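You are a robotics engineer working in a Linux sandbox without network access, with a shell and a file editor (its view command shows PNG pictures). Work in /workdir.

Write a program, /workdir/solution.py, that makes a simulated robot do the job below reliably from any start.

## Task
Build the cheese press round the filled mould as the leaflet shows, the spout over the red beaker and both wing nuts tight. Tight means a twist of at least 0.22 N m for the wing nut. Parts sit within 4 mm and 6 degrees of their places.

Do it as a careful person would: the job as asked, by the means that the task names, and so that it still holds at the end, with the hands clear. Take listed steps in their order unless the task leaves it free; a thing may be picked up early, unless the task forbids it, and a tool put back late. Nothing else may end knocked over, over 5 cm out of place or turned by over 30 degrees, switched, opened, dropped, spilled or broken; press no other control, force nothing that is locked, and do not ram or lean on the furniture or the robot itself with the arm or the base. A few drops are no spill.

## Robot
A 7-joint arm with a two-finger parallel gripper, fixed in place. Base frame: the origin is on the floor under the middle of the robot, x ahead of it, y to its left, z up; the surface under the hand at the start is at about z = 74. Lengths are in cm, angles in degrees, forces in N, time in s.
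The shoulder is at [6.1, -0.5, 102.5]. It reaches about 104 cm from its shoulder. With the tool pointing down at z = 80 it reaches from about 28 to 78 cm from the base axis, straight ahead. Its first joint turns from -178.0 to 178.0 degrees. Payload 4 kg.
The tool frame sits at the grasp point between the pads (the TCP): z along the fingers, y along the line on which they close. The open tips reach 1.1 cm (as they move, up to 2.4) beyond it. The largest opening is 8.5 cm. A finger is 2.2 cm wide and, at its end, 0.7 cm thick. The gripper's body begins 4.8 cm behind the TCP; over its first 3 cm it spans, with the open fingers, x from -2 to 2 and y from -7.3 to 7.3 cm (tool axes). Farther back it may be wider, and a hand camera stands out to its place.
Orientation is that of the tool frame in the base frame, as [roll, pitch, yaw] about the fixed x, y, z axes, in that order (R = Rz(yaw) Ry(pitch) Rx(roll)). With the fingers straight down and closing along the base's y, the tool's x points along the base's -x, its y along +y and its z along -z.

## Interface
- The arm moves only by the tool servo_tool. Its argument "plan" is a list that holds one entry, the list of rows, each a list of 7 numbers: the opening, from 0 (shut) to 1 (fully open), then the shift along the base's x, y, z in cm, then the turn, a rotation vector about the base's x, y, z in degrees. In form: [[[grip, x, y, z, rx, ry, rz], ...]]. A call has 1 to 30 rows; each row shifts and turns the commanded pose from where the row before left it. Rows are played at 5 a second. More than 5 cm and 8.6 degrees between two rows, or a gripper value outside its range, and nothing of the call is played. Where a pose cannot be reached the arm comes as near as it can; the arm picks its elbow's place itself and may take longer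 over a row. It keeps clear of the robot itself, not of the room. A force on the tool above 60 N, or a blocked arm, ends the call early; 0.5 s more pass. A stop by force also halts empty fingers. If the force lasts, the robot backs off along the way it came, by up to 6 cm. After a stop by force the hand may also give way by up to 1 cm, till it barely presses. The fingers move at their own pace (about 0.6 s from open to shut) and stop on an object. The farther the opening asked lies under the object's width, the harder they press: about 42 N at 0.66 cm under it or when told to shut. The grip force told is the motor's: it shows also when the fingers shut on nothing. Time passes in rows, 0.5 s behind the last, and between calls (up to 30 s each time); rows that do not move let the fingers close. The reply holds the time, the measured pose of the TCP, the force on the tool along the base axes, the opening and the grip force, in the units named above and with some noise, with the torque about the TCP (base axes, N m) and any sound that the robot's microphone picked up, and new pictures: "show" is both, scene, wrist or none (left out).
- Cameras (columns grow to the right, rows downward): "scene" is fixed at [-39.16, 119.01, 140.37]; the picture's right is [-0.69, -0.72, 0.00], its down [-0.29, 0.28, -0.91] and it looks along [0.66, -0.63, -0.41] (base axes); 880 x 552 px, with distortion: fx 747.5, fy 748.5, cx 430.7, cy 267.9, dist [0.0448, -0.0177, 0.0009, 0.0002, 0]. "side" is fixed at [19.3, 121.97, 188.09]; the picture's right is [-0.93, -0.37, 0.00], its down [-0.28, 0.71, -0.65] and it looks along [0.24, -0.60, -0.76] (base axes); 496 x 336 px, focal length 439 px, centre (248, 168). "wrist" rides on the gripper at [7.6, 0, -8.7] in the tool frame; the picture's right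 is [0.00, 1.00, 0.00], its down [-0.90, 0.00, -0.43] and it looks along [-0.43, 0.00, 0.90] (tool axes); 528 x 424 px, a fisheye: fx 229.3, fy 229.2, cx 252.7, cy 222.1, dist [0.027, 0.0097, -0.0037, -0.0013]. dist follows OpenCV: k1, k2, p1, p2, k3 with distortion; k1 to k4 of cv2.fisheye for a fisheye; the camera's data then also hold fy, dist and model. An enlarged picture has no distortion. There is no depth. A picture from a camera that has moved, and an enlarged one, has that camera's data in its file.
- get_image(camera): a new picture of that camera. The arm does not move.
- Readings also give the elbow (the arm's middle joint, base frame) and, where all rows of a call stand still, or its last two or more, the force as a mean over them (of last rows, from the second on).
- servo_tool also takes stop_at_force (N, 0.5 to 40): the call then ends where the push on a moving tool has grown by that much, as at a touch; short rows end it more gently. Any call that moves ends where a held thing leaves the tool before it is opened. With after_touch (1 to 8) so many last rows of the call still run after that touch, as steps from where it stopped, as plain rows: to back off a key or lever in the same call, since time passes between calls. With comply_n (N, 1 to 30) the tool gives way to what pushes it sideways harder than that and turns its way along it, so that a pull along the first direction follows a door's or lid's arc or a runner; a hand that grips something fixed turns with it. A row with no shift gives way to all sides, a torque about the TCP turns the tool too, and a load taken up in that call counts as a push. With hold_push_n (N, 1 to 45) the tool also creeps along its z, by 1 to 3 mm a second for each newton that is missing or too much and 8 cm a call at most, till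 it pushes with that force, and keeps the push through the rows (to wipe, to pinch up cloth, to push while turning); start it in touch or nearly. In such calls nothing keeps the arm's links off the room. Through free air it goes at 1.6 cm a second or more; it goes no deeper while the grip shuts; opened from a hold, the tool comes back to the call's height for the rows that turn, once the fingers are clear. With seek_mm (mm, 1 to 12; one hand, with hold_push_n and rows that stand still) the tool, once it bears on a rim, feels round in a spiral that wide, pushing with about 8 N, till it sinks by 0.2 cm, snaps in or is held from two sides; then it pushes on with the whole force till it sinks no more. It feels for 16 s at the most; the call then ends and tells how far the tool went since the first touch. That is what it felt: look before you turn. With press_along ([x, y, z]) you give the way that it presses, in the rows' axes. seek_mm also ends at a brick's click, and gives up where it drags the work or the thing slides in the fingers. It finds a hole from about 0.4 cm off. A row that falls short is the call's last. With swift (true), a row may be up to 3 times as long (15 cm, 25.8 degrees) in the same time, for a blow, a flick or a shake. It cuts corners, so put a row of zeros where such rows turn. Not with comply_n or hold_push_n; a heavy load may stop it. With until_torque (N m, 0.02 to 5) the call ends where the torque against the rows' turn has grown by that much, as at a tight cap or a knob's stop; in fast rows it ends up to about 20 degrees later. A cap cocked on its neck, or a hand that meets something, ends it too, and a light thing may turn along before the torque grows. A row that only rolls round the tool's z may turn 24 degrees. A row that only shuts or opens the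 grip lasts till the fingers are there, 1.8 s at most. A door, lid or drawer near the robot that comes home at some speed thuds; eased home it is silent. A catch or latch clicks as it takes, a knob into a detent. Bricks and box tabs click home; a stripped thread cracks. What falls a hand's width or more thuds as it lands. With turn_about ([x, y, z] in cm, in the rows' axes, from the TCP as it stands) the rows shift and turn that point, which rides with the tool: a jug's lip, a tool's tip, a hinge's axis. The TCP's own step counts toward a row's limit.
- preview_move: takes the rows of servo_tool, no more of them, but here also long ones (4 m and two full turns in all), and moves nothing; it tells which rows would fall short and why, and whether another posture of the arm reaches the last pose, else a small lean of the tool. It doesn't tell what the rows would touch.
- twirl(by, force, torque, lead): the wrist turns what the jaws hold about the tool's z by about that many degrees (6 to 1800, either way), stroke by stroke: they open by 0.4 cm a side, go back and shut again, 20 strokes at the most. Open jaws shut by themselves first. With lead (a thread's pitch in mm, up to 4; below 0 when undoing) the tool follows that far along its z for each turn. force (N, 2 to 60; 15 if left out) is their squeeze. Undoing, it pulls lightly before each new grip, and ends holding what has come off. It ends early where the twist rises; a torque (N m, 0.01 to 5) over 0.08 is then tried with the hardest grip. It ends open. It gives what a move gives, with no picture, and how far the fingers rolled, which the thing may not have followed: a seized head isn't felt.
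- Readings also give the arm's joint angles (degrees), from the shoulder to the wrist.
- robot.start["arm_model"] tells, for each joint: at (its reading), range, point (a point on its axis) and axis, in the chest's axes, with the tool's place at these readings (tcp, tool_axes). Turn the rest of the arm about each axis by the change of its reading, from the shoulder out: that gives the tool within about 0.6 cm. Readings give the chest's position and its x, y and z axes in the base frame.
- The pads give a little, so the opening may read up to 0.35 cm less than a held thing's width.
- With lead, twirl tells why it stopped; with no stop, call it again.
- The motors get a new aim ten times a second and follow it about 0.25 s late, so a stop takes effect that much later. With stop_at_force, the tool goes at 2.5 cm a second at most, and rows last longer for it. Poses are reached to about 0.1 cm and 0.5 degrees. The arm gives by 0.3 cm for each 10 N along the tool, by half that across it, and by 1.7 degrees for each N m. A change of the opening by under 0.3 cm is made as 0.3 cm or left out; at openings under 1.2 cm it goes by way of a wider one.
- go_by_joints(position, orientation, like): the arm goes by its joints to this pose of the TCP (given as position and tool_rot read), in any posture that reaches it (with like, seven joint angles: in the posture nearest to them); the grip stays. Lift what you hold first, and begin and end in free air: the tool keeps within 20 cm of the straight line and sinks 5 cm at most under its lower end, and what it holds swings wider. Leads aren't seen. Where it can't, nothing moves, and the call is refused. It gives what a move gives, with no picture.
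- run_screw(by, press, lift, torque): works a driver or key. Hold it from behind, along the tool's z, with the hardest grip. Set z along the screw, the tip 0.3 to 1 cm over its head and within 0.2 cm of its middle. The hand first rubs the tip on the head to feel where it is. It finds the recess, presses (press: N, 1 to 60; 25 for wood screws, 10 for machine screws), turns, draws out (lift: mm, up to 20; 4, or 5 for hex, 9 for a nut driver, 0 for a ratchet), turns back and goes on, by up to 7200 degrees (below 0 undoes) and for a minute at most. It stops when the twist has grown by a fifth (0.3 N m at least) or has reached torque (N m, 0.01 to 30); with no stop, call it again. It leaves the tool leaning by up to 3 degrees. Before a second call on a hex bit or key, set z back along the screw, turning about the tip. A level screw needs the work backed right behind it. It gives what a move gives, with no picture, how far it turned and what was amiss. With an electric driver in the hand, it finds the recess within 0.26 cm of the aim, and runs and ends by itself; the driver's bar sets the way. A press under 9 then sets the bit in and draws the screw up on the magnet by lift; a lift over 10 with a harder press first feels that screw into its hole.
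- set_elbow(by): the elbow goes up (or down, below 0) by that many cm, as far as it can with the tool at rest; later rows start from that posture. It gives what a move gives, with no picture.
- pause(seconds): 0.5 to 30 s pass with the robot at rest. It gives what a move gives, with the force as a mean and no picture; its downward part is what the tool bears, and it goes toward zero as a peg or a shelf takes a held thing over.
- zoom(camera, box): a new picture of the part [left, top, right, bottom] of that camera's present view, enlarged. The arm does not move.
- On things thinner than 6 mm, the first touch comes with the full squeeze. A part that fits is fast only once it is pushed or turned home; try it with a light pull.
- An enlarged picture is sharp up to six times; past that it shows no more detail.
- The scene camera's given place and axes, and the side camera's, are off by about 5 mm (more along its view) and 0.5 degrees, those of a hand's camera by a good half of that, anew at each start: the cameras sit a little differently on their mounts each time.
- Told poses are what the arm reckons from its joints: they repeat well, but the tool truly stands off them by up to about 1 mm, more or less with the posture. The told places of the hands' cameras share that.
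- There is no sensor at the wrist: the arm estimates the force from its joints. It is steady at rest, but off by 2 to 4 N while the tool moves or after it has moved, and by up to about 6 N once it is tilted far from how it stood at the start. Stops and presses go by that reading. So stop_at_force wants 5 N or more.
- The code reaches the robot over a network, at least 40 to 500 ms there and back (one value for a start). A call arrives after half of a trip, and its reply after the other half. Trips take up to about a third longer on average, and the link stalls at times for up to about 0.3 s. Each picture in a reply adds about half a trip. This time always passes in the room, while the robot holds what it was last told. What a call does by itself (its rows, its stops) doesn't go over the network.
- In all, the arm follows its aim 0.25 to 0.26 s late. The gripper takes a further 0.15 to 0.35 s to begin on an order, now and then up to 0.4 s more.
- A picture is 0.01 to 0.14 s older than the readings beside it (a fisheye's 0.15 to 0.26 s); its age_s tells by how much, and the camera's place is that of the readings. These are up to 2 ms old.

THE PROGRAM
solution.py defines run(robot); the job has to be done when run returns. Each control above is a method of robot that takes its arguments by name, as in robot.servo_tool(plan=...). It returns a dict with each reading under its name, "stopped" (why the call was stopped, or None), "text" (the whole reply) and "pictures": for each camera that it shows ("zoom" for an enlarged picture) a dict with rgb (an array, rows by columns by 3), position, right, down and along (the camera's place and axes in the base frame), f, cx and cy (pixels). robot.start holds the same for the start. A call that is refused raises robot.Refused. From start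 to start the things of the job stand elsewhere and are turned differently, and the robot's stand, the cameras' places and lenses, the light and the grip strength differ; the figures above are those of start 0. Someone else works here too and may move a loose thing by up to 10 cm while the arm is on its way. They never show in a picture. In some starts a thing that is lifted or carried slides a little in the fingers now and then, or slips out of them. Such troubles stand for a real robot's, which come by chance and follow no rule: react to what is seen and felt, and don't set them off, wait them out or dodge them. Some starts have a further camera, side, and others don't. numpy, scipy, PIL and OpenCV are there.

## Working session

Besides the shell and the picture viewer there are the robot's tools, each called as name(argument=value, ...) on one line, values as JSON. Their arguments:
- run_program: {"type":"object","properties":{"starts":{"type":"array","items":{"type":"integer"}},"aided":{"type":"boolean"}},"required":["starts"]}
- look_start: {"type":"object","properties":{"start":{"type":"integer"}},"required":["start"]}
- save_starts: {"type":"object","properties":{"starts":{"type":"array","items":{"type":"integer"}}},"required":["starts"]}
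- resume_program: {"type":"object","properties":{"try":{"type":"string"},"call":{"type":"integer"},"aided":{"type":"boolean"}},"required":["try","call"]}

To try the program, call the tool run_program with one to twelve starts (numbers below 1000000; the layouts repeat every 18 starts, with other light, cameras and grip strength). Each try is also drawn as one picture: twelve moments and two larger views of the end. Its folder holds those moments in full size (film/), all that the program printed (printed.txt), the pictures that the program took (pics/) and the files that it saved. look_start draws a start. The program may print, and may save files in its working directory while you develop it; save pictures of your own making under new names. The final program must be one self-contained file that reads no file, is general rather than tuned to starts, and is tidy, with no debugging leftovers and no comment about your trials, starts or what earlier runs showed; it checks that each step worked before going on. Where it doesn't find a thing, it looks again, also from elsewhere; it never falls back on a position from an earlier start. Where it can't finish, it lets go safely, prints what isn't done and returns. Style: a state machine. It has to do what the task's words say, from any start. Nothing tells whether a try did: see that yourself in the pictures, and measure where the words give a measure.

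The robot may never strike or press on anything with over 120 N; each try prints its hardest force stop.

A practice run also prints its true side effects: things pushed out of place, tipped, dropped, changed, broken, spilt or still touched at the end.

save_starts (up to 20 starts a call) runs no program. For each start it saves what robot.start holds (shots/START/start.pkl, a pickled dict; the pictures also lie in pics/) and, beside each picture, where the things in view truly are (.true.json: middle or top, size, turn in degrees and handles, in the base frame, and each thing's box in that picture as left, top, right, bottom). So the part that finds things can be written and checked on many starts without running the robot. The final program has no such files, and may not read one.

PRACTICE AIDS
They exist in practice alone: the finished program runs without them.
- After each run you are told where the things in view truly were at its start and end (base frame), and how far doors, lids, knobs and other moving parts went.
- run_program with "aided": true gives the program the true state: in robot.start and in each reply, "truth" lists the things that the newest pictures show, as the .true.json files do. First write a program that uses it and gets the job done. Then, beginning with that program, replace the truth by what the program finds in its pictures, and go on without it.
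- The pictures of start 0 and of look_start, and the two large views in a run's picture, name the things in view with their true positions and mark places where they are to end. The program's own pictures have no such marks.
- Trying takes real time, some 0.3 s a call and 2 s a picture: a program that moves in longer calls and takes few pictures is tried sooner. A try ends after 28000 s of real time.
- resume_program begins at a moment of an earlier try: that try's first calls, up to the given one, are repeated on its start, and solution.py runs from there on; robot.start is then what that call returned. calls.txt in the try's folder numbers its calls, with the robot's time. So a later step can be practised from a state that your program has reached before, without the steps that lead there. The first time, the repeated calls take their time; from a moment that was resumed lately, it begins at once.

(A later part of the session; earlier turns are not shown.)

```bash
cd /workdir; cat src/e_parts.py src/f_sight.py
```

```text
# ---------------------------------------------------------------- the parts

ROD_X, ROD_RADIUS, ROD_TOP = 10.0, 0.39, 23.0
BOARD_TOP = 4.72
NUT_SPAN, PITCH = 4.5, 0.125
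STROKE_MARGIN = 12
GRAZING = -0.04
STANDING = Pose((0, 0, 0))


class Kind(Shape):
    """A part's shape, standing on z = 0, with its colour and the period of its turns about z.

    Its key, if it has one, is the small piece that shows how it is turned. A part that has been lying is
    let go as righted tells: standing, or so far over that it settles that way."""

    def __init__(self, name, colour, period, solids, marks=(), faint=()):
        super().__init__(solids, marks, faint)
        self.name, self.colour, self.period = name, colour, period
        self.radius, self.height = np.hypot(*self.points[:, :2].T).max(), self.points[:, 2].max()
        self.holds, self.rolls, self.key = [], (0,), None
        self.lying, self.lying_holds, self.righted = [], [], STANDING

    @cached_property
    def spheres(self):
        """Rows [centre, radius] that roughly fill the part."""
        step = 1.5 if self.radius > 3 else 0.8
        low, high = self.bounds
        points = lattice(*(high - low + step) / 2, step=step) + (low + high) / 2
        radii = np.minimum(step / 2, 0.35 - self.distance(points))
        edge = self.points[::1 + len(self.points) // 80]
        return np.vstack([np.c_[points, radii][radii > -0.2], np.c_[edge, np.zeros(len(edge))]])

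    def tipped(self, slope):
        """The part on the ground, with its axis rising toward -y by this slope."""
        axes = turn(90 - slope, 0, 0)
        return Pose((0, self.height / 2, -(self.points @ axes[2]).min()), axes)

    def can_lie(self, slope, holds=()):
        """Adds a way to lie or to lean on something, with the holds for it if the usual ones will not do.

        A part that is laid down is laid in the first of these ways."""
        self.lying.append(self.tipped(slope))
        for hold in holds:
            hold.tool = self.lying[-1].inv() @ hold.tool
        self.lying_holds += holds

    def footprint(self, rest):
        return cv2.contourArea(cv2.convexHull((rest @ self.points)[:, :2].astype(np.float32)))

    def twins(self, pose):
        """The poses in which the part looks just as in this one."""
        ends = [pose] + [pose @ Pose(self.height * UP, turn(180, 0, 0))] * (self is SPRING and pose.lean > 45)
        return [end @ upright((0, 0, 0), yaw) for end in ends for yaw in range(0, 360, self.period or 15)]


class Hold:
    """Where the tool stands in a part's frame to grip it, and how much that way is disliked."""

    def __init__(self, tool, width, gap, cost):
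        self.tool, self.width, self.opening, self.cost = tool, width, width + gap, cost


def hold_at(spot, azimuth, tilt, low, high, width, gap, cost=0.0):
    """A hold on an upright face at the spot, with the pads between the heights low and high."""
    axes = hand_axes(azimuth, tilt)
    points = (lattice(PAD_HALF_WIDTH + 0.01, 0, 1.21, step=0.1) + (tip_reach(width) - 1.2) * UP) @ axes.T
    height = low - points[:, 2].min()
    middle = points[points[:, 2] + height < high].mean(0)
    return Hold(Pose((spot[0] - middle[0], spot[1] - middle[1], height), axes), width, gap, cost)


def holds(spot, azimuths, low, high, width, gap, best_tilt, cost=0.0):
    return [hold_at(spot, azimuth, tilt, low, high, width, gap, cost + ((tilt - best_tilt) / 22) ** 2)
            for azimuth in azimuths for tilt in (-30, -22, -14, -6, 2, 10, 18, 26, 34, 42, 50, 56, 60, 64, 68)]


class Stroke:
    """How the hand turns a wing nut: from the azimuth first, clockwise through the span, at this tilt.

    Half turns are all made by the wing tips; quarter turns by the tips and by one wing's faces in turn."""

    def __init__(self, first, span, tilt):
        self.first, self.span = first, span
        self.tips = tips_hold(tilt)
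        axes = hand_axes(0, tilt)
        self.faces = Hold(Pose(vec(-0.9, 0, 1.4) - axes @ vec(0.45, 0, tip_reach(0.4) + 0.2), axes), 0.4, 6.3, 0)

    def next(self, nut):
        """The hold on the nut for the next stroke, and how far that stroke can turn it."""
        behind = (self.first + STROKE_MARGIN - nut.yaw - 90) % self.span
        azimuth = self.first + STROKE_MARGIN - behind
        hold = self.tips if abs(wrap(azimuth - nut.yaw, 180)) > 45 else self.faces
        tool = upright(nut.p, azimuth - hand_azimuth(hold.tool.R)) @ hold.tool
        return Hold(nut.inv() @ tool, hold.width, hold.opening - hold.width, 0), self.span + STROKE_MARGIN - behind


def tips_hold(tilt, side=0, slope=0):
    """A hold on a nut's wing tips, from one side or the other, with the line of the grip sloping by so many degrees."""
    hold = hold_at((0, 0), 90 + side, tilt, 0.5, NUT.height, NUT_SPAN, 2.2, abs(tilt) / 20 + abs(slope) / 5)
    hold.tool = Pose(1.5 * UP, turn(0, slope, 0)) @ hold.tool.moved(-1.5 * UP)
    return hold


class Nut(Thing):
    """A wing nut on its rod, with the stroke that turns it and the twist that it has last withstood."""

    def __init__(self, pose, stroke):
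        super().__init__(NUT, pose)
        self.stroke, self.twist, self.stalls = stroke, 0.0, 0
        self.seated = self.tight = False

    def advance(self, degrees):
        self.pose = upright(self.pose.p - PITCH * degrees / 360 * UP, self.pose.yaw - degrees)


def at(x, y):
    return Pose((x, y, 0))


def bar(name, colour, half_width, thickness, hole):
    return Kind(name, colour, 180, [box(-12.47, 12.47, -half_width, half_width, 0, thickness)],
                [circle(hole, thickness, (x, 0)) for x in (-ROD_X, 0, ROD_X)])


def wing(yaw):
    corners = [(0.8, 0.2), (2.1, 0.78), (2.25, 2.0), (2.17, 2.23), (1.95, 2.35), (1.42, 2.35), (0.8, 1.34)]
    return Prism(corners, -0.2, 0.2, Pose((0, 0, 0), turn(0, 0, yaw) @ turn(90, 0, 0)))


BASE = Kind("base", "light wood", 360,
            [box(-13.5, 13.5, -8.5, 8.5, 0, BOARD_TOP), box(-4.2, 4.2, -16, -8.3, 0, 1.3)]
            + [Tube(ROD_RADIUS, 4, ROD_TOP, frame=at(x, 0)) for x in (-ROD_X, ROD_X)],
            [circle(7.36, BOARD_TOP), circle(2.96, 1.3, (0, -12.1))]
            + [circle(0.31, ROD_TOP + 0.1, (x, 0)) for x in (-ROD_X, ROD_X)])
BEAKER = Kind("beaker", "red", 0, [Tube(2.8, 0, 3.52, 2.49), Tube(2.6, 0, 0.36)], [circle(2.47, 0.37)])
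PAN = Kind("pan", "pale", 360, [Tube(7.16, 0, 2.22, 6.93), Tube(7.0, 0, 0.31),
                                Tube(0.37, 7.0, 10.55, frame=Pose((0, 0, 1.26), turn(90, 0, 0)))])
PLATE = Kind("draining plate", "blue", 180,
             [Tube(6.72, 0, 0.78), Tube(5.29, 0.6, 1.1, 5.1),
              box(5.84, 6.33, -1.18, 1.18, 0.6, 4.15), box(-6.33, -5.84, -1.18, 1.18, 0.6, 4.15)])
MOULD = Kind("mould", "pale", 0, [Tube(5.0, 0, 6.52, 4.68), Tube(4.8, 0.1, 4.2)])
FOLLOWER = Kind("follower", "pale", 0, [Tube(4.6, 0, 1.16)], faint=[Tube(1.1, 1.0, 3.6)])
PUSHER = Kind("pusher", "light wood", 0, [Tube(2.2, 0, 3.27)])
PRESSURE_BAR = bar("pressure bar", "light wood", 1.99, 1.7, 0.47)
TOP_BAR = bar("top bar", "dark wood", 1.96, 1.56, 0.52)
CUP = Kind("spring cup", "black", 0, [Tube(1.495, 0, 1.14, 1.27), Tube(1.35, 0, 0.2, 0.45)])
SPRING = Kind("spring", "pale", 0, [Coil(1.06, 0.1, 3.48, 0.83)])
WASHER = Kind("washer", "brass", 0, [Tube(1.19, 0, 0.68, 0.45)])
NUT = Kind("wing nut", "pale", 180, [Tube(0.86, 0, 1.4, 0.41), wing(0), wing(180)])
GAUGE = Kind("gauge rod", "any", 0, [Tube(0.79, 8.3, 9.75), Tube(0.37, 0, 8.4)])
HOLDER = Kind("gauge holder", "dark wood", 90, [box(-2.48, 2.48, -2.48, 2.48, 0, 3.45)])

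BEAKER.holds = holds((0, 0), [0], 1.1, 3.6, 5.6, 2.2, 20) + holds((-0.3, 0), [0], 1.7, 3.6, 5.6, 1.6, 20, cost=1)
PAN.holds = [hold for angle in range(-60, 241, 15)
             for hold in holds(7.05 * toward(angle), [angle - 90, angle + 90], 0.7, 2.2, 0.3, 2.1, 5)]
PLATE.holds = (holds((6.1, 0), [-90, 90], 1.7, 4.2, 0.5, 1.9, 10)
               + holds((6.1, 0), [0, 180], 1.6, 4.2, 2.4, 2.0, 10, cost=0.5))
MOULD.holds = holds((4.85, 0), [-90, 90], 4.55, 6.6, 0.3, 2.1, 5)
FOLLOWER.holds = holds((0, 0), [0], 1.5, 3.6, 2.2, 2.0, 20)
PUSHER.holds = holds((0, 0), [0], 0.9, 3.4, 4.4, 2.0, 20)
for _bar in (PRESSURE_BAR, TOP_BAR):
    _bar.holds = [hold for x in (-6, -4, -2, 0, 2, 4, 6) for low, gap, cost in ((0.25, 1.8, 0), (0.7, 1.1, 1))
                  for hold in holds((x, 0), [0], low, _bar.height, 4.0, gap, 15, cost + (x / 3) ** 2)]
CUP.holds = holds((0, 0), [0], 0.18, 1.2, 3.0, 1.8, 34)
SPRING.holds = holds((0, 0), [0], 1.3, 3.5, 2.2, 1.8, 34)
WASHER.holds = holds((0, 0), [0], GRAZING, 0.8, 2.4, 1.8, 30)
NUT.holds = holds((0, 0), [90], 0.5, NUT.height, NUT_SPAN, 1.8, 10)
GAUGE.holds = holds((0, 0), [0], 8.0, 9.8, 1.6, 1.8, 18)
SPRING.can_lie(0, holds((0, -0.8), [-90, 90], 0.1, 2.2, 2.2, 1.8, 15)
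               + holds((0, -0.8), [-90, 90], 0.6, 1.5, 2.2, 0.9, 15, 2)
               + holds((0.5, 0), [0, 180], 0.5, 2.2, 3.6, 1.3, 15, 2))
GAUGE.can_lie(2.9, holds((0, -4.1), [-90, 90], GRAZING, 1.6, 1.6, 1.8, 0)
              + [hold for y in (-1.5, 1, 4) for hold in holds((0, y), [-90, 90], GRAZING, 0.8, 0.74, 1.2, 15, 2 + y / 2)])
NUT.can_lie(0, holds((0, -0.8), [-90, 90], GRAZING - 0.1, 0.25, NUT_SPAN, 1.8, 15))
NUT.can_lie(-34, holds((0, -0.45), [-90, 90], GRAZING - 0.1, 0.5, NUT_SPAN, 1.8, 15, 3))
NUT.rolls = (0, -14, 14)
for _bar in (PRESSURE_BAR, TOP_BAR):
    _bar.can_lie(0, [hold for x in (-4, 0, 4) for hold in holds((x, 0), [0, 180], 2.6, 4.0, _bar.height, 1.8, 10, abs(x))])
    _bar.righted = _bar.tipped(50)
for _slope in (0, 25, 45, 65):
    BEAKER.can_lie(_slope)
    PUSHER.can_lie(_slope)
PAN.key, PLATE.key = Shape(PAN.solids[2:]), Shape(PLATE.solids[2:])


class Step:
    """A part of the leaflet: its place on the base, the height of the mouth that takes it, and how far
    that mouth may be from its own place."""

    def __init__(self, kind, x, y, z, mouth=ROD_TOP + 0.1, play=0.07):
        self.kind, self.place, self.depth, self.play = kind, vec(x, y, z), mouth - z, play


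def pair(kind, z):
    return [Step(kind, x, 0, z) for x in (-ROD_X, ROD_X)]


STEPS = [Step(BEAKER, 0, -12.1, 0.9, 1.3), Step(PAN, 0, 0, 4.3, BOARD_TOP), Step(PLATE, 0, 0, 4.7, 6.55, 0.2),
         Step(MOULD, 0, 0, 5.4, 5.9, 0.25), Step(FOLLOWER, 0, 0, 9.6, 12.05, 0.3), Step(PUSHER, 0, 0, 10.8, 13.2, 0.3),
         Step(PRESSURE_BAR, 0, 0, 14.2), *pair(CUP, 16.0), *pair(SPRING, 16.25), Step(TOP_BAR, 0, 0, 19.85),
         *pair(WASHER, 21.45), *pair(NUT, 22.9), Step(GAUGE, 0, 0, 14.2, 21.41, 0.1)]


# ---------------------------------------------------------------- finding things

ON_TABLE = vec(0.5, 0.5, 0.01, 0.01, 0.01, 4)
PROPPED = vec(0.5, 0.5, 0.2, 6, 6, 4)


def is_propped(pose):
    return 10 < pose.lean < 80


def leeway(pose):
    """How far a part at rest may be from this pose. One that leans on something may lean more or less."""
    return PROPPED if is_propped(pose) else ON_TABLE


def match_outline(view, field, kind, rest, pixel, level):
    """The score and pose with which the silhouette of the kind on this rest fits the field best near the pixel.

    The field is 1 on the kind's colour, -1 on bare table and 0 elsewhere."""
    points, middle = rest @ kind.points, view.on_level(pixel, level)
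    radius, height = np.hypot(*points[:, :2].T).max(), points[:, 2].max()
    cell = float(np.clip(radius / 16, 0.12, 0.6))
    slant = norm((middle - view.camera.p)[:2]) / (view.camera.p[2] - level)
    half = int((radius + min(height, 9) * min(slant, 1.5) / 2) / cell) + 5
    slide = int(max(1.5, 0.6 * radius) / cell)
    side = np.arange(-half - slide, half + slide + 1) * cell
    ground = middle + np.dstack([*np.meshgrid(side, side), np.zeros((len(side),) * 2)])
    found = cv2.remap(field, view.project(ground).astype(np.float32), None, cv2.INTER_LINEAR)
    window = ground[slide:-slide, slide:-slide]
    spot = view.on_level(pixel, level + min(height, 5) / 2) * [1, 1, 0] + level * UP
    best = (-1.0, None)
    for yaw in np.arange(0, (kind.period or 1) if rest is STANDING else 360, 5 if radius > 4.5 else 10):
        pose = upright(spot, yaw) @ rest
        into = pose.inv()
        inside = kind.hides(into @ view.camera.p, into @ window.reshape(-1, 3)).reshape(window.shape[:2])
        around = (cv2.dilate(inside.astype(np.uint8), np.ones((7, 7))) > 0) & ~inside
        if inside.any() and around.any():
            template = (inside / inside.sum() - around / around.sum()).astype(np.float32) / 2
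            _, score, _, (column, row) = cv2.minMaxLoc(cv2.matchTemplate(found, template, cv2.TM_CCORR))
            if score > best[0]:
                best = (score, pose.moved(vec(column - slide, row - slide, 0) * cell))
    return best


def best_roll(kind, pose, fit):
    """The best of the fits that start from the pose at each of the kind's rolls. A lying pose is given unrolled."""
    fits = []
    for roll in kind.rolls:
        rolled = upright((0, 0, 0), roll)
        found, support = fit(pose @ rolled)
        fits.append((found if found.lean < 45 else found @ rolled.inv(), support))
    return max(fits, key=lambda pair: pair[1])


def sightings(view, colours, level, known):
    """Things that rest on the level and are not among the known ones. colours tells for each kind sought its colour.

    Gives (merit, thing) for each, the best first; silhouette and edges count 1 each at the most."""
    free = ~view.covered(view.hand + list(known))
    table = view.colours["table"] & free
    inner = cv2.findNonZero(cv2.erode(table.astype(np.uint8), np.ones((7, 7))))
    if inner is None:
        return []
    top = cv2.fillConvexPoly(np.zeros(table.shape, np.uint8), cv2.convexHull(inner), 1)
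    crack = int(np.clip(0.2 * view.f / (view.camera.p[2] - level), 2, 9)) * 2 + 1
    found = []
    for colour in sorted(set(colours.values())):
        mask = cv2.morphologyEx((view.colours[colour] & free).astype(np.uint8), cv2.MORPH_CLOSE,
                                cv2.getStructuringElement(cv2.MORPH_ELLIPSE, (crack, crack)))
        field = mask.astype(np.float32) - (table & (mask == 0))
        _, labels, stats, pixels = cv2.connectedComponentsWithStats(mask & top)
        for label in np.flatnonzero(stats[1:, 4] > 25) + 1:
            if view.rays(pixels[label])[2] > -0.35:
                continue
            area = stats[label, 4] / view.pixels_per_cm(view.on_level(pixels[label], level + 1)) ** 2
            rivals = [(kind, rest) for kind in colours if colours[kind] == colour
                      for rest in [STANDING] + kind.lying if 0.3 < area / kind.footprint(rest) < 4.5]
            border = cv2.dilate((labels == label).astype(np.uint8), np.ones((9, 9))) > (labels == label)
            for kind, rest in rivals if table[border].mean() > 0.2 else ():
                score, pose = match_outline(view, field, kind, rest, pixels[label], level)
                if score > 0.48:
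                    pose, support = best_roll(kind, pose, lambda start: fit_pose([view], kind, start, leeway(start), known,
                                                                                 reaches=(0.5, 0.25, 0.12, 0.07)))
                    found.append((score + support, Thing(kind, pose)))
    return sorted(found, key=lambda sighting: -sighting[0])
```

```bash
cd /workdir; cat src/h_bench.py
```

```text
# ---------------------------------------------------------------- the bench

TABLE_LEVEL = 74.0
SEATED = vec(0.3, 0.3, 0.1, 0.5, 0.5, 3)
LOOSE_KINDS = [BEAKER, PAN, PLATE, MOULD, FOLLOWER, PUSHER, PRESSURE_BAR, TOP_BAR, HOLDER] + 2 * [CUP, SPRING, WASHER, NUT]
CELLS = np.dstack(np.meshgrid(np.arange(10.0, 135), np.arange(-75.0, 115)))


class Bench:
    """What stands where on the table, as far as the hand's camera has shown it."""

    def __init__(self, arm):
        self.arm, self.level = arm, TABLE_LEVEL
        self.press, self.loose, self.nuts, self.leaflet = None, [], [], []
        self.missing = [BASE] + LOOSE_KINDS
        self.bare, self.seen = (np.zeros(CELLS.shape[:2], bool) for _ in range(2))

    def things(self, *without):
        return [thing for thing in [self.press] + self.loose + self.nuts if thing and thing not in without]

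    def planner(self, *without):
        return Planner(self.arm, self.level, self.things(*without) + self.leaflet)

    def attach(self, thing):
        """Makes a loose thing a part of the press; a nut stays a thing of its own."""
        self.loose.remove(thing)
        if thing.kind is NUT:
            self.nuts.append(thing)
        else:
            self.press.kind = Shape(self.press.kind.solids + [Thing(thing.kind, self.press.pose.inv() @ thing.pose)])

    def mouth(self, step, eye):
        """The edges that the eye sees round the opening which takes the step's part."""
        edges = self.press.edges(eye)
        offsets = edges[:, :3] - self.press.pose @ (step.place + step.depth * UP)
        return edges[(offsets[:, 2] > -1.3) & (offsets[:, 2] < 0.3)
                     & (np.hypot(*offsets[:, :2].T) < max(5.3, step.kind.radius + 0.8))]

    def spots(self, part, rest):
        """Poses on the open table, within easy reach, where the part could be set down on this rest."""
        kind, planner = part.kind, self.planner(part)
        inside = cv2.distanceTransform(self.top, cv2.DIST_L2, 3)
        inland = (inside > min(kind.radius, 5) + 3) & np.all(CELLS % 2 == 0, axis=2)
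        points = np.c_[CELLS[inland], np.full(inland.sum(), self.level)]
        room = np.min([thing.distance(points + 0.5 * UP) for thing in planner.obstacles], axis=0)
        merits = (np.minimum(room, kind.radius + 9) + 0.4 * np.minimum(inside[inland], 14)
                  - 0.02 * np.linalg.norm(points - part.pose.p, axis=1)
                  - 0.3 * np.maximum(0, abs(np.linalg.norm((points - self.arm.shoulder)[:, :2], axis=1) - 52) - 8)
                  - 10 * np.maximum(0, min(kind.radius, 7) + 1.5 - room))
        for _ in range(5):
            point = points[merits.argmax()]
            merits[np.linalg.norm(points - point, axis=1) < 10] = -np.inf
            for yaw in range(0, (kind.period or 1) if rest is STANDING else 360, 30):
                pose = upright(point, yaw) @ rest
                outline = pose @ kind.points
                columns, rows = np.clip(np.round(outline[:, :2] - CELLS[0, 0]).astype(int), 0, np.flip(inside.shape) - 1).T
                gap = min(thing.distance(outline).min() for thing in planner.obstacles)
                if inside[rows, columns].min() > 1 and gap > 1.0:
                    yield pose

    def transfer(self, part, step):
        """The next carry for the part: toward its seat if it stands, and else toward standing on the table."""
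        kind, planner = part.kind, self.planner(part)
        seat = self.press.pose @ Pose(step.place)
        holds, goals = kind.holds, kind.twins(seat)
        if kind is NUT:
            stroke = self.stroke(seat.p)
            holds, goals = [stroke.tips], [upright(seat.p, stroke.first - 90)]
        lies = part.pose.lean > 45 and kind.lying_holds
        if kind is GAUGE and lies:
            holds = kind.lying_holds
        finishes = planner.ends(kind, goals, holds, step.depth + 1.2)
        if kind is GAUGE:
            return planner.transfer(part, holds, finishes, self.spots(part, kind.lying[0]) if lies else ())
        if not lies:
            return planner.transfer(part, kind.holds, finishes, self.spots(part, STANDING))
        spots = [kind.twins(spot) for spot in self.spots(part, kind.righted)]
        handy = [twins for twins in spots if planner.ends(kind, twins, finishes, LIFT)]
        options = (planner.transfer(part, kind.lying_holds, planner.ends(kind, sum(some, []), kind.lying_holds, LIFT),
                                    self.spots(part, kind.lying[0])) for some in (handy, spots))
        transfer = next(filter(None, options), None)
        if transfer:
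            transfer.cost, transfer.final = transfer.cost + 4 * REGRASP_COST, False
        return transfer

    def stroke(self, place, *without):
        stroke = self.planner(*without).stroke(place)
        if not stroke:
            raise Setback("the hand cannot turn a nut on this rod")
        return stroke

    def close_up(self, points):
        """A picture of these points, wide enough to show what is round them."""
        return self.arm.look_at(points, max(1.5, 6 - np.ptp(points, axis=0).max() / 2))

    # the survey

    def station(self, bearing, radius):
        """A pose high over the table from which the camera looks straight down."""
        return Pose(self.arm.shoulder * [1, 1, 0] + radius * toward(bearing) + (self.level + 35) * UP,
                    hand_axes(bearing, 25))

    def overlook(self, point):
        """The station from which the camera looks down on the point, a little from the side."""
        return self.station(self.arm.bearing(point), np.clip(norm((point - self.arm.shoulder)[:2]) - 12, 30, 56))

    def forget(self):
        """Takes all loose things as missing, so that they are sought anew."""
        self.missing = [kind for kind in self.missing + [thing.kind for thing in self.loose] if kind is not GAUGE]
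        self.loose = []

    def scan(self, any_colour):
        """Looks over the table under the camera, tile by tile, for the things still missing."""
        camera = (self.arm.tool @ self.arm.mount).p
        ground = upright((*camera[:2], self.level), self.arm.bearing(camera))
        for x, y in ((-7, -16), (-7, 16), (28, -18), (28, 18)):
            view = self.arm.look_at(ground @ (vec(x, y, 0) + lattice(21, 21, 0, step=21)), 0)
            self.map_table(view)
            self.collect(view, any_colour)

    def map_table(self, view):
        points = np.dstack([CELLS, np.full(self.bare.shape, self.level)])
        shown = view.shows(points.reshape(-1, 3)).reshape(self.bare.shape)
        self.seen |= shown
        self.bare |= shown & (sample(view.colours["table"].astype(np.float32), view.project(points)) > 0.9)

    def sightings(self, view, any_colour):
        colours = {kind: "any" if any_colour else kind.colour for kind in self.missing}
        return sightings(view, colours, self.level, self.things())

    def collect(self, view, any_colour):
        """Takes a closer look at whatever in the view might be one of the missing things."""
        tried = []
        for merit, guess in self.sightings(view, any_colour):
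            middle = guess.points.mean(0)
            if (merit < 0.95 or not self.missing or any(norm(middle - other) < 2 for other in tried)
                    or any(thing.distance(middle) < 0.3 for thing in self.things())):
                continue
            tried.append(middle)
            points = guess.points[guess.points[:, 2] < self.level + 8]
            close = self.close_up(np.vstack([points, 2 * guess.pose.p - points]) if guess.kind is PAN else points)
            for merit, thing in self.sightings(close, any_colour):
                if merit > 1.25 - 0.1 * any_colour and norm(thing.points.mean(0) - middle) < 1.5 + 0.4 * guess.kind.radius:
                    self.add(thing, close, any_colour)
                    break

    def add(self, thing, view, lenient):
        if thing.kind.key:
            pose, clear = key_turn(view, thing.kind, thing.pose, self.things())
            if not clear and not lenient:
                return
            thing.pose = fit_pose([view], thing.kind, pose, ON_TABLE, self.things())[0]
        self.missing.remove(thing.kind)
        if thing.kind is BASE:
            pose = fit_pose([view], BASE, thing.pose, vec(0.5, 0.5, 0.5, 0.01, 0.01, 1), reaches=(0.5, 0.3, 0.2, 0.1))[0]
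            self.press, self.level = Thing(Shape([Thing(BASE, STANDING)]), pose), pose.p[2]
        else:
            self.loose.append(thing)
        if thing.kind is HOLDER:
            gauge = Thing(GAUGE, thing.pose.moved(0.5 * UP))
            if self.measure(gauge, self.close_up(gauge.points), within=0.5)[1] > 0.4:
                self.loose.append(gauge)
            else:
                self.missing.append(GAUGE)

    def outline_table(self):
        """Finds the table's outline and, as an obstacle, the large thing on it that is no part."""
        _, labels, stats, _ = cv2.connectedComponentsWithStats(cv2.erode(self.bare.astype(np.uint8), np.ones((2, 2))))
        hull = cv2.convexHull(np.argwhere(labels == 1 + stats[1:, 4].argmax())[:, ::-1])
        self.top = cv2.fillConvexPoly(np.zeros(self.bare.shape, np.uint8), hull, 1)
        points = np.dstack([CELLS, np.full(self.bare.shape, self.level + 0.5)])
        unknown = (self.top > 0) & self.seen & ~self.bare
        for thing in self.things():
            unknown &= thing.distance(points) > 3
        count, labels, stats, _ = cv2.connectedComponentsWithStats(
            cv2.morphologyEx(unknown.astype(np.uint8), cv2.MORPH_OPEN, np.ones((5, 5))))
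        self.leaflet = []
        for label in range(1, count):
            if stats[label, 4] > 150:
                cells = (CELLS[labels == label][:, None] + lattice(1, 1, step=1)).reshape(-1, 2)
                corners = cv2.approxPolyDP(cv2.convexHull(cells.astype(np.float32)), 0.7, True)[:, 0]
                self.leaflet.append(Thing(Shape([Prism(corners, 0, 30)]), Pose(self.level * UP)))

    # measuring

    def measure(self, thing, view, within=1.2):
        """Fits the thing to the view, up to so many cm from where it was. Gives the pose and support.

        A large thing's size in the view also tells its height."""
        def fit(start):
            pose = best_shift([view], kind, start, lattice(within, within, 0, step=0.1), 0.07, others)
            return fit_pose([view], kind, pose, leeway(pose) + vec(0, 0, 0.1 * (kind.radius > 2.5), 0, 0, 0), others)

        kind, others = thing.kind, self.things(thing)
        return best_roll(kind, thing.pose, fit)

    def examine(self, part, least, within):
        """Looks for a part on the press, with at least this support and within so many cm of its place.

        Gives its pose, turned as it truly is, or None, and whether the view tells that turn clearly."""
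        view, others = self.close_up(part.points), self.things(part)
        shape = Shape(part.kind.solids, part.kind.marks)
        for play in (0.3, 0.6, 0):
            pose = best_shift([view], shape, part.pose, lattice(play, play, 0, step=0.075), 0.07, others)
            pose, support = fit_pose([view], shape, pose, SEATED, others)
            if support >= least and norm(pose.p - part.pose.p) < within:
                if part.kind.key:
                    return key_turn(view, part.kind, upright(pose.p, part.pose.yaw), others)
                return part.pose, True
        return None, False

    def measure_nut(self, nut, anew=False):
        """Updates how far a nut on its rod is turned and, if anew, where it stands. Gives how far it lagged."""
        others = self.things(nut)
        for turns in (range(-16, 61, 4), range(-88, 91, 3)):
            view = self.close_up(nut.points)
            pose = best_turn(view, NUT, nut.pose, turns, others)
            pose = best_shift([view], NUT, pose, lattice(0.3, 0.3, 0, step=0.04), 0.05, others)
            pose, support = fit_pose([view], NUT, pose, vec(0.1, 0.1, 0.01, 1.5, 1.5, 8), others,
                                     expected=upright(pose.p, pose.yaw))
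            if support > 0.52:
                break
        if support < 0.42:
            raise Setback("the wing nut does not sit on its rod as it should")
        lag = wrap(pose.yaw - nut.pose.yaw, 180)
        nut.advance(-lag)
        if anew:
            nut.pose = nut.pose.moved((pose.p - nut.pose.p) * [1, 1, 0])
        return lag

    def around_base(self, pose):
        """All that may hide the base's edges if it stands at this pose."""
        return self.things(self.press) + [Thing(part.kind, pose @ part.pose) for part in self.press.kind.solids[1:]]

    def fit_base(self, view, start, within, step):
        pose = best_shift([view], BASE, start, lattice(within, within, 0, step=step), 0.7 * step, self.around_base(start))
        return fit_pose([view], BASE, pose, vec(0.3, 0.3, 0.02, 0.01, 0.01, 10 * step), self.around_base(pose),
                        expected=upright((*pose.p[:2], self.level), pose.yaw), reaches=(2.5 * step, *FINE[1:]))

    def measure_base(self):
        """Updates where the press stands from the edges of its base, if they are in view. Gives how far it has moved."""
        press, before = self.press, self.press.pose
        points = before @ BASE.points
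        seen = self.arm.sees(points, self.arm.tool, self.around_base(before))
        if seen.sum() < 15:
            return 0.0
        pose, support = self.fit_base(self.close_up(points[seen]), before, 0.8, 0.1)
        if support < 0.6:
            view = self.arm.look_at(points, 11)
            pose, support = max([(pose, support)] + [self.fit_base(view, before @ upright((0, 0, 0), yaw), 12, 0.3)
                                                     for yaw in range(-32, 33, 4)], key=lambda fit: fit[1])
        if support < 0.45:
            raise Setback("the press is not where it was")
        for thing in [press] + self.nuts:
            thing.pose = pose @ before.inv() @ thing.pose
        return norm(pose.p - before.p)

    def measure_mouth(self, step):
        """How far the opening that takes the step's part stands off its place on the base."""
        arm, others = self.arm, self.things(self.press)
        edges = self.mouth(step, (arm.tool @ arm.mount).p)
        edges = edges[arm.sees(edges[:, :3], arm.tool, others)]
        if len(edges) < 15:
            return np.zeros(3)
        view, mouth = arm.look_at(edges[:, :3], 1.5), Shape([], [edges])
        pose = best_shift([view], mouth, STANDING, lattice(step.play, step.play, 0, step=0.02), 0.03, others)
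        pose, support = fit_pose([view], mouth, pose, vec(step.play, step.play, 0.01, 1e-4, 1e-4, 1e-4), others,
                                 expected=STANDING, reaches=(0.08, 0.06))
        return pose.p if support > 0.4 else np.zeros(3)
```

```bash
cd /workdir; cat src/j_job.py
```

```text
# ---------------------------------------------------------------- the job

PATIENCE = 8
SNUG, TIGHT, SHORT_STROKE = 22.33, 0.22, 5
IN_HAND = vec(0.3, 0.03, 0.3, 0.4, 1.5, 0.4)
STATIONS = [(12, 46), (-25, 46), (48, 46), (15, 32), (-35, 32), (55, 32), (30, 60), (-10, 62)]


class Job:
    """The state machine. Each state is a method that gives the next state."""

    def __init__(self, robot):
        self.arm = Arm(robot)
        self.bench = Bench(self.arm)
        self.steps = list(STEPS)
        self.part = self.transfer = self.hold = self.held = self.grip_width = self.shift = None
        self.setbacks, self.calibrated = [], False

    def run(self):
        """Whatever ends a state early counts as a setback, be it a check, a refused call or a failed reckoning."""
        state = self.start
        while state:
            try:
                state = state()
            except Exception as setback:
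                self.setbacks.append(str(setback))
                if state == self.give_up:
                    return
                state = self.recover if len(self.setbacks) <= PATIENCE else self.give_up

    # helpers

    def spheres(self):
        spheres = hand_spheres(round(self.arm.width, 1))
        if self.held:
            carried = self.part.kind.spheres
            spheres = np.vstack([spheres, np.c_[self.held @ carried[:, :3], carried[:, 3]]])
        return spheres

    def route(self, goal, bend=None):
        return self.bench.planner(self.held and self.part).route(self.arm.aim, goal, self.spheres(), bend)

    def travel(self, goal):
        """Takes the hand to the goal by a free way. An empty hand arrives with the wrist bent the usual way, if it can."""
        arm = self.arm
        usual = not self.held and arm.slack_at(goal, 1) > -0.3
        for _ in range(2):
            way = self.route(goal, arm.bend())
            if (arm.is_wound() and not self.held) or (usual and (arm.bend() < 0 or not way)):
                self.rise()
                arm.unwind(self.bench.station(arm.bearing(arm.aim.p), 46))
                way = self.route(goal, arm.bend())
            way = way or self.route(goal)
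            if not way:
                raise Setback("found no free way for the arm")
            arm.go(*way, cruising=True)
            arm.raise_elbow()
            if not usual or arm.bend() > 0:
                break
        self.follow()

    def rise(self):
        """Takes the hand well over everything, drawing it in as far as its reach demands."""
        arm = self.arm
        inward, height = -toward(arm.bearing(arm.aim.p)), max(0, self.bench.level + 33 - arm.aim.p[2])
        radius = norm((arm.aim.p - arm.shoulder)[:2])
        goal = arm.aim.moved(height * UP + max(0, radius - 56) * inward)
        if norm(goal.p - arm.aim.p) > 1:
            arm.move(*(self.route(goal) or [arm.aim.moved(height * UP), goal]), rest=1, stop_at_force=15)
        if arm.tool.p[2] < self.bench.level + 25:
            raise Setback("the arm does not get clear of the table")

    def follow(self):
        if self.held:
            self.part.pose = self.arm.tool @ self.held

    def measure_held(self):
        """Finds how the part sits in the fingers."""
        self.follow()
        part, arm = self.part, self.arm
        view = self.bench.close_up(part.points[arm.sees(part.points, arm.tool)])
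        self.follow()
        prior = {"expected": arm.tool @ self.transfer.hold.tool.inv(), "basis": Pose(arm.tool @ (1.5 * UP), arm.tool.R)}
        pose, support = fit_pose([view], part.kind, part.pose, IN_HAND, reaches=FINE[1:], **prior)
        slid = best_shift([view], part.kind, part.pose, lattice(1.2, 0, 1.2, step=0.08) @ arm.tool.R.T, 0.06)
        slid, slid_support = fit_pose([view], part.kind, slid, IN_HAND * [2, 1, 2, 1, 3, 1], **prior)
        if slid_support > support + 0.1:
            pose, support = slid, slid_support
        if support > 0.4:
            self.held = self.likely(arm.tool.inv() @ pose)
            self.follow()
        elif self.transfer.final:
            raise Setback(f"the {part.kind.name} is not in the fingers as it was")

    def likely(self, found):
        """Tempers a pose in the hand along the line of sight, where a picture of a small part tells little."""
        kind, gripped = self.part.kind, self.transfer.hold.tool.inv()
        middle = np.clip(gripped.inv() @ (1.5 * UP), *kind.bounds)
        slide, sight = found @ middle - gripped @ middle, unit(found @ middle - self.arm.mount.p)
        doubt, spread = 0.6 / np.ptp(kind.points[:, 1]), 0.08 + 1.5 * norm(np.cross(slide, sight))
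        return found.moved(-(slide @ sight) * sight * doubt ** 2 / (doubt ** 2 + spread ** 2))

    def seat(self):
        """Where the part in the hand belongs, turned as it was planned."""
        press, period = self.bench.press, self.part.kind is not NUT and self.part.kind.period
        yaw = wrap(self.transfer.target.yaw - press.pose.yaw)
        return press.pose @ upright(self.steps[0].place, period * round(yaw / period) if period else yaw)

    def vantage(self):
        """A tool pose near the seat from which the camera sees the mouth past the part in the hand."""
        arm, bench, step = self.arm, self.bench, self.steps[0]
        above = (self.seat() @ self.held.inv()).moved((step.depth + 1.2) * UP)
        planner, spheres, options = bench.planner(self.part), self.spheres(), []
        for offset in (distance * toward(hand_azimuth(above.R) + angle) + height * UP for angle in range(0, 360, 45)
                       for distance in (2, 2.7, 3.6, 5, 7.5) for height in (0, 3, 7)):
            tool = above.moved(offset)
            if planner.is_free(tool, spheres, 0.8):
                eye = (tool @ arm.mount).p
                points = bench.mouth(step, eye)[:, :3]
                seen = np.all([arm.sees(points + 0.45 * toward(angle), tool, [Thing(step.kind, tool @ self.held)])
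                               for angle in range(0, 360, 90)], axis=0)
                options.append((-unit(points[seen] - eye)[:, 2].sum(), norm(offset), tool))
        most = max((option[0] for option in options), default=0)
        return max(options, key=lambda option: min(option[0] / most, 0.9) - 0.05 * option[1])[2] if most else above

    def put_down(self):
        """Sets the part in the hand down at the target of its transfer."""
        arm, transfer = self.arm, self.transfer
        self.travel((transfer.target @ self.held.inv()).moved(transfer.entry * UP))
        self.measure_held()
        goal = transfer.target @ self.held.inv()
        if arm.feel(goal.moved(0.8 * UP), 9, 0.5, enough=0.2) < 0.25:
            arm.feel(goal.moved(-0.3 * UP), 6, 0.15, enough=0.5)
        self.let_go()
        self.part.pose = transfer.target

    def shut(self):
        self.arm.grip(self.hold.width - 1.0)
        if abs(self.arm.width - self.hold.width) > 0.4 or self.arm.width < 0.15:
            self.hold.cost += 2
            raise Setback(f"the fingers missed the {self.part.kind.name}")

    def let_go(self):
        self.arm.grip(self.hold.opening)
        self.held = None
        self.arm.go(self.arm.aim.moved(self.transfer.entry * UP), step=1.2)

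    def is_true(self, pose):
        """Whether this pose of the part is turned like its place."""
        return abs(wrap(pose.yaw - self.part.pose.yaw, self.part.kind.period or 360)) < 5

    def loose_nuts(self):
        return [nut for nut in self.bench.nuts if not nut.tight]

    # states

    def start(self):
        arm, bench = self.arm, self.bench
        arm.grip(FULL_OPENING)
        arm.go(Pose((*arm.tool.p[:2], max(arm.tool.p[2], bench.level + 33)), arm.tool.R))
        for station in STATIONS:
            arm.go(bench.station(*station))
            if arm.calibrate_camera():
                break
        return self.survey

    def survey(self):
        """Looks over the table, station by station, till all loose things are found."""
        arm, bench = self.arm, self.bench
        arm.grip(FULL_OPENING)
        if self.calibrated:
            self.travel(bench.overlook(bench.press.pose.p))
            bench.measure_base()
        stations = [bench.station(*station) for station in STATIONS]
        if self.part in bench.loose:
            stations.insert(0, bench.overlook(self.part.pose.p))
        for index, station in enumerate(stations + stations[:5]):
            self.travel(station)
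            if not index:
                bench.forget()
            bench.scan(any_colour=index >= len(stations))
            if not bench.missing and (index >= 2 or self.calibrated):
                break
        if not bench.press:
            raise Setback("did not find the base")
        if self.calibrated:
            return self.choose
        bench.outline_table()
        return self.calibrate

    def calibrate(self):
        """Looks at the base with the hand turned in several ways, to learn how the hand truly stands."""
        arm, bench, views = self.arm, self.bench, []
        bearing = arm.bearing(bench.press.pose.p)
        radius = min(norm((bench.press.pose.p - arm.shoulder)[:2]) - 6, 54)
        for azimuth, tilt in ((0, 45), (-65, 30), (-120, 10), (0, 0), (65, 30), (120, 10)):
            tool = Pose(bench.station(bearing, radius).p - 4 * UP, hand_axes(bearing + azimuth, tilt))
            if bench.planner().is_free(tool, self.spheres(), 3):
                self.travel(tool)
                views.append(bench.close_up(bench.press.points))
        bench.press.pose = arm.calibrate_tool(views, BASE, bench.press.pose)
        bench.level, self.calibrated = bench.press.pose.p[2], True
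        return self.choose

    def choose(self):
        if len(self.bench.nuts) == 2 and self.loose_nuts():
            return self.reach_nut
        if not self.steps:
            return self.finish
        step, bench = self.steps[0], self.bench
        if self.setbacks and step.kind in bench.missing:
            return self.search_seat
        options = {bench.transfer(part, step): part for part in bench.loose if part.kind is step.kind}
        self.transfer = cheapest(options)
        if not self.transfer:
            raise Setback(f"found no way to carry the {step.kind.name}")
        self.part, self.hold = options[self.transfer], self.transfer.hold
        return self.approach

    def approach(self):
        arm, bench, part, transfer = self.arm, self.bench, self.part, self.transfer
        part.pose = transfer.source
        arm.grip(transfer.hold.opening)
        self.travel((part.pose @ transfer.hold.tool).moved(transfer.lift * UP))
        pose, support = bench.measure(part, bench.close_up(part.points))
        if support < max(0.3, 0.45 - 0.05 * len(self.setbacks)):
            raise Setback(f"the {part.kind.name} is not where it was")
        part.pose = transfer.source = pose
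        return self.grasp

    def grasp(self):
        arm, part, transfer = self.arm, self.part, self.transfer
        hold = transfer.hold
        grasp = part.pose @ hold.tool
        arm.settle(grasp.moved(transfer.lift * UP))
        if arm.feel(grasp, 9, 0.5, enough=0.2) > 0.25:
            raise Setback(f"the fingers met something over the {part.kind.name}")
        self.shut()
        self.held, self.grip_width = hold.tool.inv(), arm.width
        arm.go(arm.aim.moved(transfer.lift * UP), step=1.2)
        self.measure_held()
        return self.carry if transfer.final else self.set_down

    def set_down(self):
        self.put_down()
        return self.survey if is_propped(self.part.pose) else self.choose

    def carry(self):
        self.travel(self.vantage())
        self.measure_held()
        if self.bench.measure_base() > 1:
            return self.carry
        self.shift = self.bench.measure_mouth(self.steps[0])
        return self.start_nut if self.part.kind is NUT else self.insert

    def insert(self):
        arm, step = self.arm, self.steps[0]
        goal = self.seat().moved(self.shift) @ self.held.inv()
        above = goal.moved((step.depth + 1.2) * UP)
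        self.travel(above)
        arm.settle(goal.moved((step.depth + 0.35) * UP))
        if not arm.feel(goal.moved(max(step.depth - 0.7, 0) * UP), 5, 0.1) and step.depth > 0.7:
            arm.feel(goal, 6, 0.25, enough=0.2)
        self.follow()
        if self.part.pose.p[2] < self.seat().p[2] + np.clip(step.depth / 3, 0.3, 0.3 + 0.15 * min(len(self.setbacks), 3)):
            return self.release
        arm.move(above, step=0.5)
        raise Setback(f"the {step.kind.name} does not go into its place")

    def release(self):
        """Lets the part go and looks whether it stays in its place."""
        self.part.pose = self.seat()
        self.let_go()
        pose, clear = self.bench.examine(self.part, 0.3, 0.7)
        return self.next_step if clear and self.is_true(pose) else self.inspect

    def search_seat(self):
        """A part that is nowhere on the table may have dropped into its place."""
        step, bench = self.steps[0], self.bench
        self.part = Thing(step.kind, bench.press.pose @ Pose(step.place))
        bench.missing.remove(step.kind)
        bench.loose.append(self.part)
        self.travel(bench.overlook(self.part.pose.p))
        if step.kind is NUT:
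            return self.inspect_nut
        if not bench.examine(self.part, 0.7, 0.5)[0]:
            raise Setback(f"did not find the {step.kind.name}")
        return self.inspect

    def inspect(self):
        """Looks from above whether the part is in its place. One that sits there turned wrongly is taken anew."""
        part = self.part
        self.travel(self.bench.overlook(part.pose.p))
        pose, _ = self.bench.examine(part, 0.5, 0.5)
        if not pose:
            raise Setback(f"the {part.kind.name} is not in its place")
        if self.is_true(pose):
            return self.next_step
        part.pose = pose
        self.setbacks.append(f"the {part.kind.name} is turned wrongly")
        return self.choose if len(self.setbacks) <= PATIENCE else self.give_up

    def next_step(self):
        self.bench.attach(self.part)
        self.steps.pop(0)
        self.setbacks = []
        return self.choose

    def start_nut(self):
        """Sets a wing nut on the tip of its rod and gives it a first turn."""
        arm = self.arm
        seat = self.seat().moved(self.shift)
        goal = seat @ self.held.inv()
        self.travel(goal.moved(1.4 * UP))
        arm.settle(goal.moved(0.5 * UP))
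        if not 0 < arm.feel(goal.moved(-0.6 * UP), 5, 0.06, enough=0.8) < 1.05:
            arm.move(goal.moved(1.4 * UP), step=0.5)
            raise Setback("the wing nut does not meet the tip of its rod")
        rolled, _ = arm.screw(seat.p, self.bench.stroke(seat.p, self.part).span, rest=1)
        self.part.pose = upright(seat.p, seat.yaw - rolled)
        self.let_go()
        return self.inspect_nut

    def inspect_nut(self):
        """Looks whether the nut sits on its rod, and how it is turned."""
        bench, part = self.bench, self.part
        self.part = Nut(part.pose, bench.stroke(part.pose.p, part))
        bench.loose[bench.loose.index(part)] = self.part
        bench.measure_nut(self.part, anew=True)
        return self.next_step

    def reach_nut(self):
        """Puts the open fingers round the loose nut that stands highest, so that the top bar comes down level."""
        arm, bench = self.arm, self.bench
        nut = self.part = max(self.loose_nuts(), key=lambda nut: nut.pose.p[2] - 0.01 * norm(nut.pose.p - arm.tool.p))
        self.hold = bench.planner(nut).tightening(nut.pose) if nut.seated else nut.stroke.next(nut.pose)[0]
        if not self.hold:
            nut.seated = False
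            raise Setback("found no hold to tighten the wing nut")
        arm.grip(self.hold.opening)
        tool = nut.pose @ self.hold.tool
        self.travel(tool.moved(arm.headroom(tool, LIFT) * UP))
        if bench.measure_base() > 1:
            return self.reach_nut
        bench.measure_nut(nut, anew=True)
        if arm.feel(nut.pose @ self.hold.tool, 9, 0.5, enough=0.2) > 0.25:
            raise Setback("the fingers met something over the wing nut")
        bench.measure_nut(nut, anew=True)
        return self.tighten_nut if nut.seated else self.turn_nut

    def turn_nut(self):
        """One stroke down the thread, a slow one near the washer."""
        arm, bench, nut = self.arm, self.bench, self.part
        snug = nut.pose.p[2] < bench.level + SNUG
        if nut.seated or (snug and any(other.pose.p[2] > bench.level + SNUG for other in self.loose_nuts())):
            return self.leave_nut
        if nut.pose.p[2] < bench.level + SNUG - 0.8 or nut.stalls > 2:
            nut.stalls = 0
            raise Setback("the wing nut does not get tight")
        self.hold, angle = nut.stroke.next(nut.pose)
        arm.raise_elbow()
        arm.go(nut.pose @ self.hold.tool, degrees=14, swift=True)
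        self.shut()
        rolled, stopped = arm.screw(nut.pose.p, angle, 3.2 if snug else 8.3, rest=1, until_torque=0.4)
        nut.advance(rolled)
        arm.grip(self.hold.opening)
        lag = bench.measure_nut(nut)
        nut.seated = lag > (3 if snug else 20) or (stopped and rolled - lag < 10)
        if rolled - lag > 30:
            nut.stalls = 0
            for each in bench.nuts:
                each.tight = False
        return self.turn_nut

    def tighten_nut(self):
        """Short strokes, each of which measures the twist that the nut withstands.

        Less of a margin is asked each time the nut holds the fingers up, as weak fingers slip early."""
        arm, nut, free, strained = self.arm, self.part, 0, 0
        while not nut.tight and free < 6:
            if strained > 7:
                raise Setback("the fingers cannot get the wing nut tight")
            arm.settle(nut.pose @ self.hold.tool)
            self.shut()
            arm.screw(nut.pose.p, SHORT_STROKE, 2.4, rest=3)
            nut.twist = arm.unload(self.hold.opening, nut.pose.p)
            nut.advance(SHORT_STROKE)
            self.bench.measure_nut(nut)
            nut.tight = nut.twist > TIGHT + max(0.03, 0.13 - 0.025 * strained)
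            free, strained = (free, strained + 1) if nut.twist > 0.17 else (free + 1, strained)
        nut.seated, nut.stalls = nut.tight, nut.stalls + (not nut.tight)
        return self.leave_nut

    def leave_nut(self):
        arm = self.arm
        arm.go(arm.aim.moved(arm.headroom(arm.aim, LIFT) * UP), step=1.2)
        return self.choose

    def recover(self):
        """Goes on with the part if it is still in the hand, and else looks over the table again.

        After every third setback the part is put back, and the hold that was used is liked less."""
        arm, anew = self.arm, len(self.setbacks) % 3 == 0
        arm.pause(0.5)
        arm.raise_elbow()
        if anew and self.hold:
            self.hold.cost += 3
        if self.held and abs(arm.width - self.grip_width) < 0.25:
            if anew:
                self.transfer.turn_back()
            return self.carry if self.transfer.final else self.set_down
        self.held = None
        arm.grip(max(arm.opening, self.hold.opening if self.hold else 0))
        arm.move(arm.aim.moved(LIFT * UP), step=1.2, stop_at_force=15)
        return self.survey

    def give_up(self):
        """Puts back what the hand holds, and tells what is not done."""
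        undone = [step.kind.name for step in self.steps] + ["tightening a wing nut" for _ in self.loose_nuts()]
        print("Not done:", ", ".join(undone) or "taking the hand clear", "- the last trouble:", self.setbacks[-1])
        if self.held:
            self.transfer.turn_back()
            self.put_down()
        self.arm.grip(max(self.arm.opening, self.hold.opening if self.hold else 0))
        self.rise()

    def finish(self):
        self.rise()
        print("The press is built; the wing nuts withstood", *(f"{nut.twist:.2f}" for nut in self.bench.nuts), "N m.")


def run(robot):
    Job(robot).run()
```

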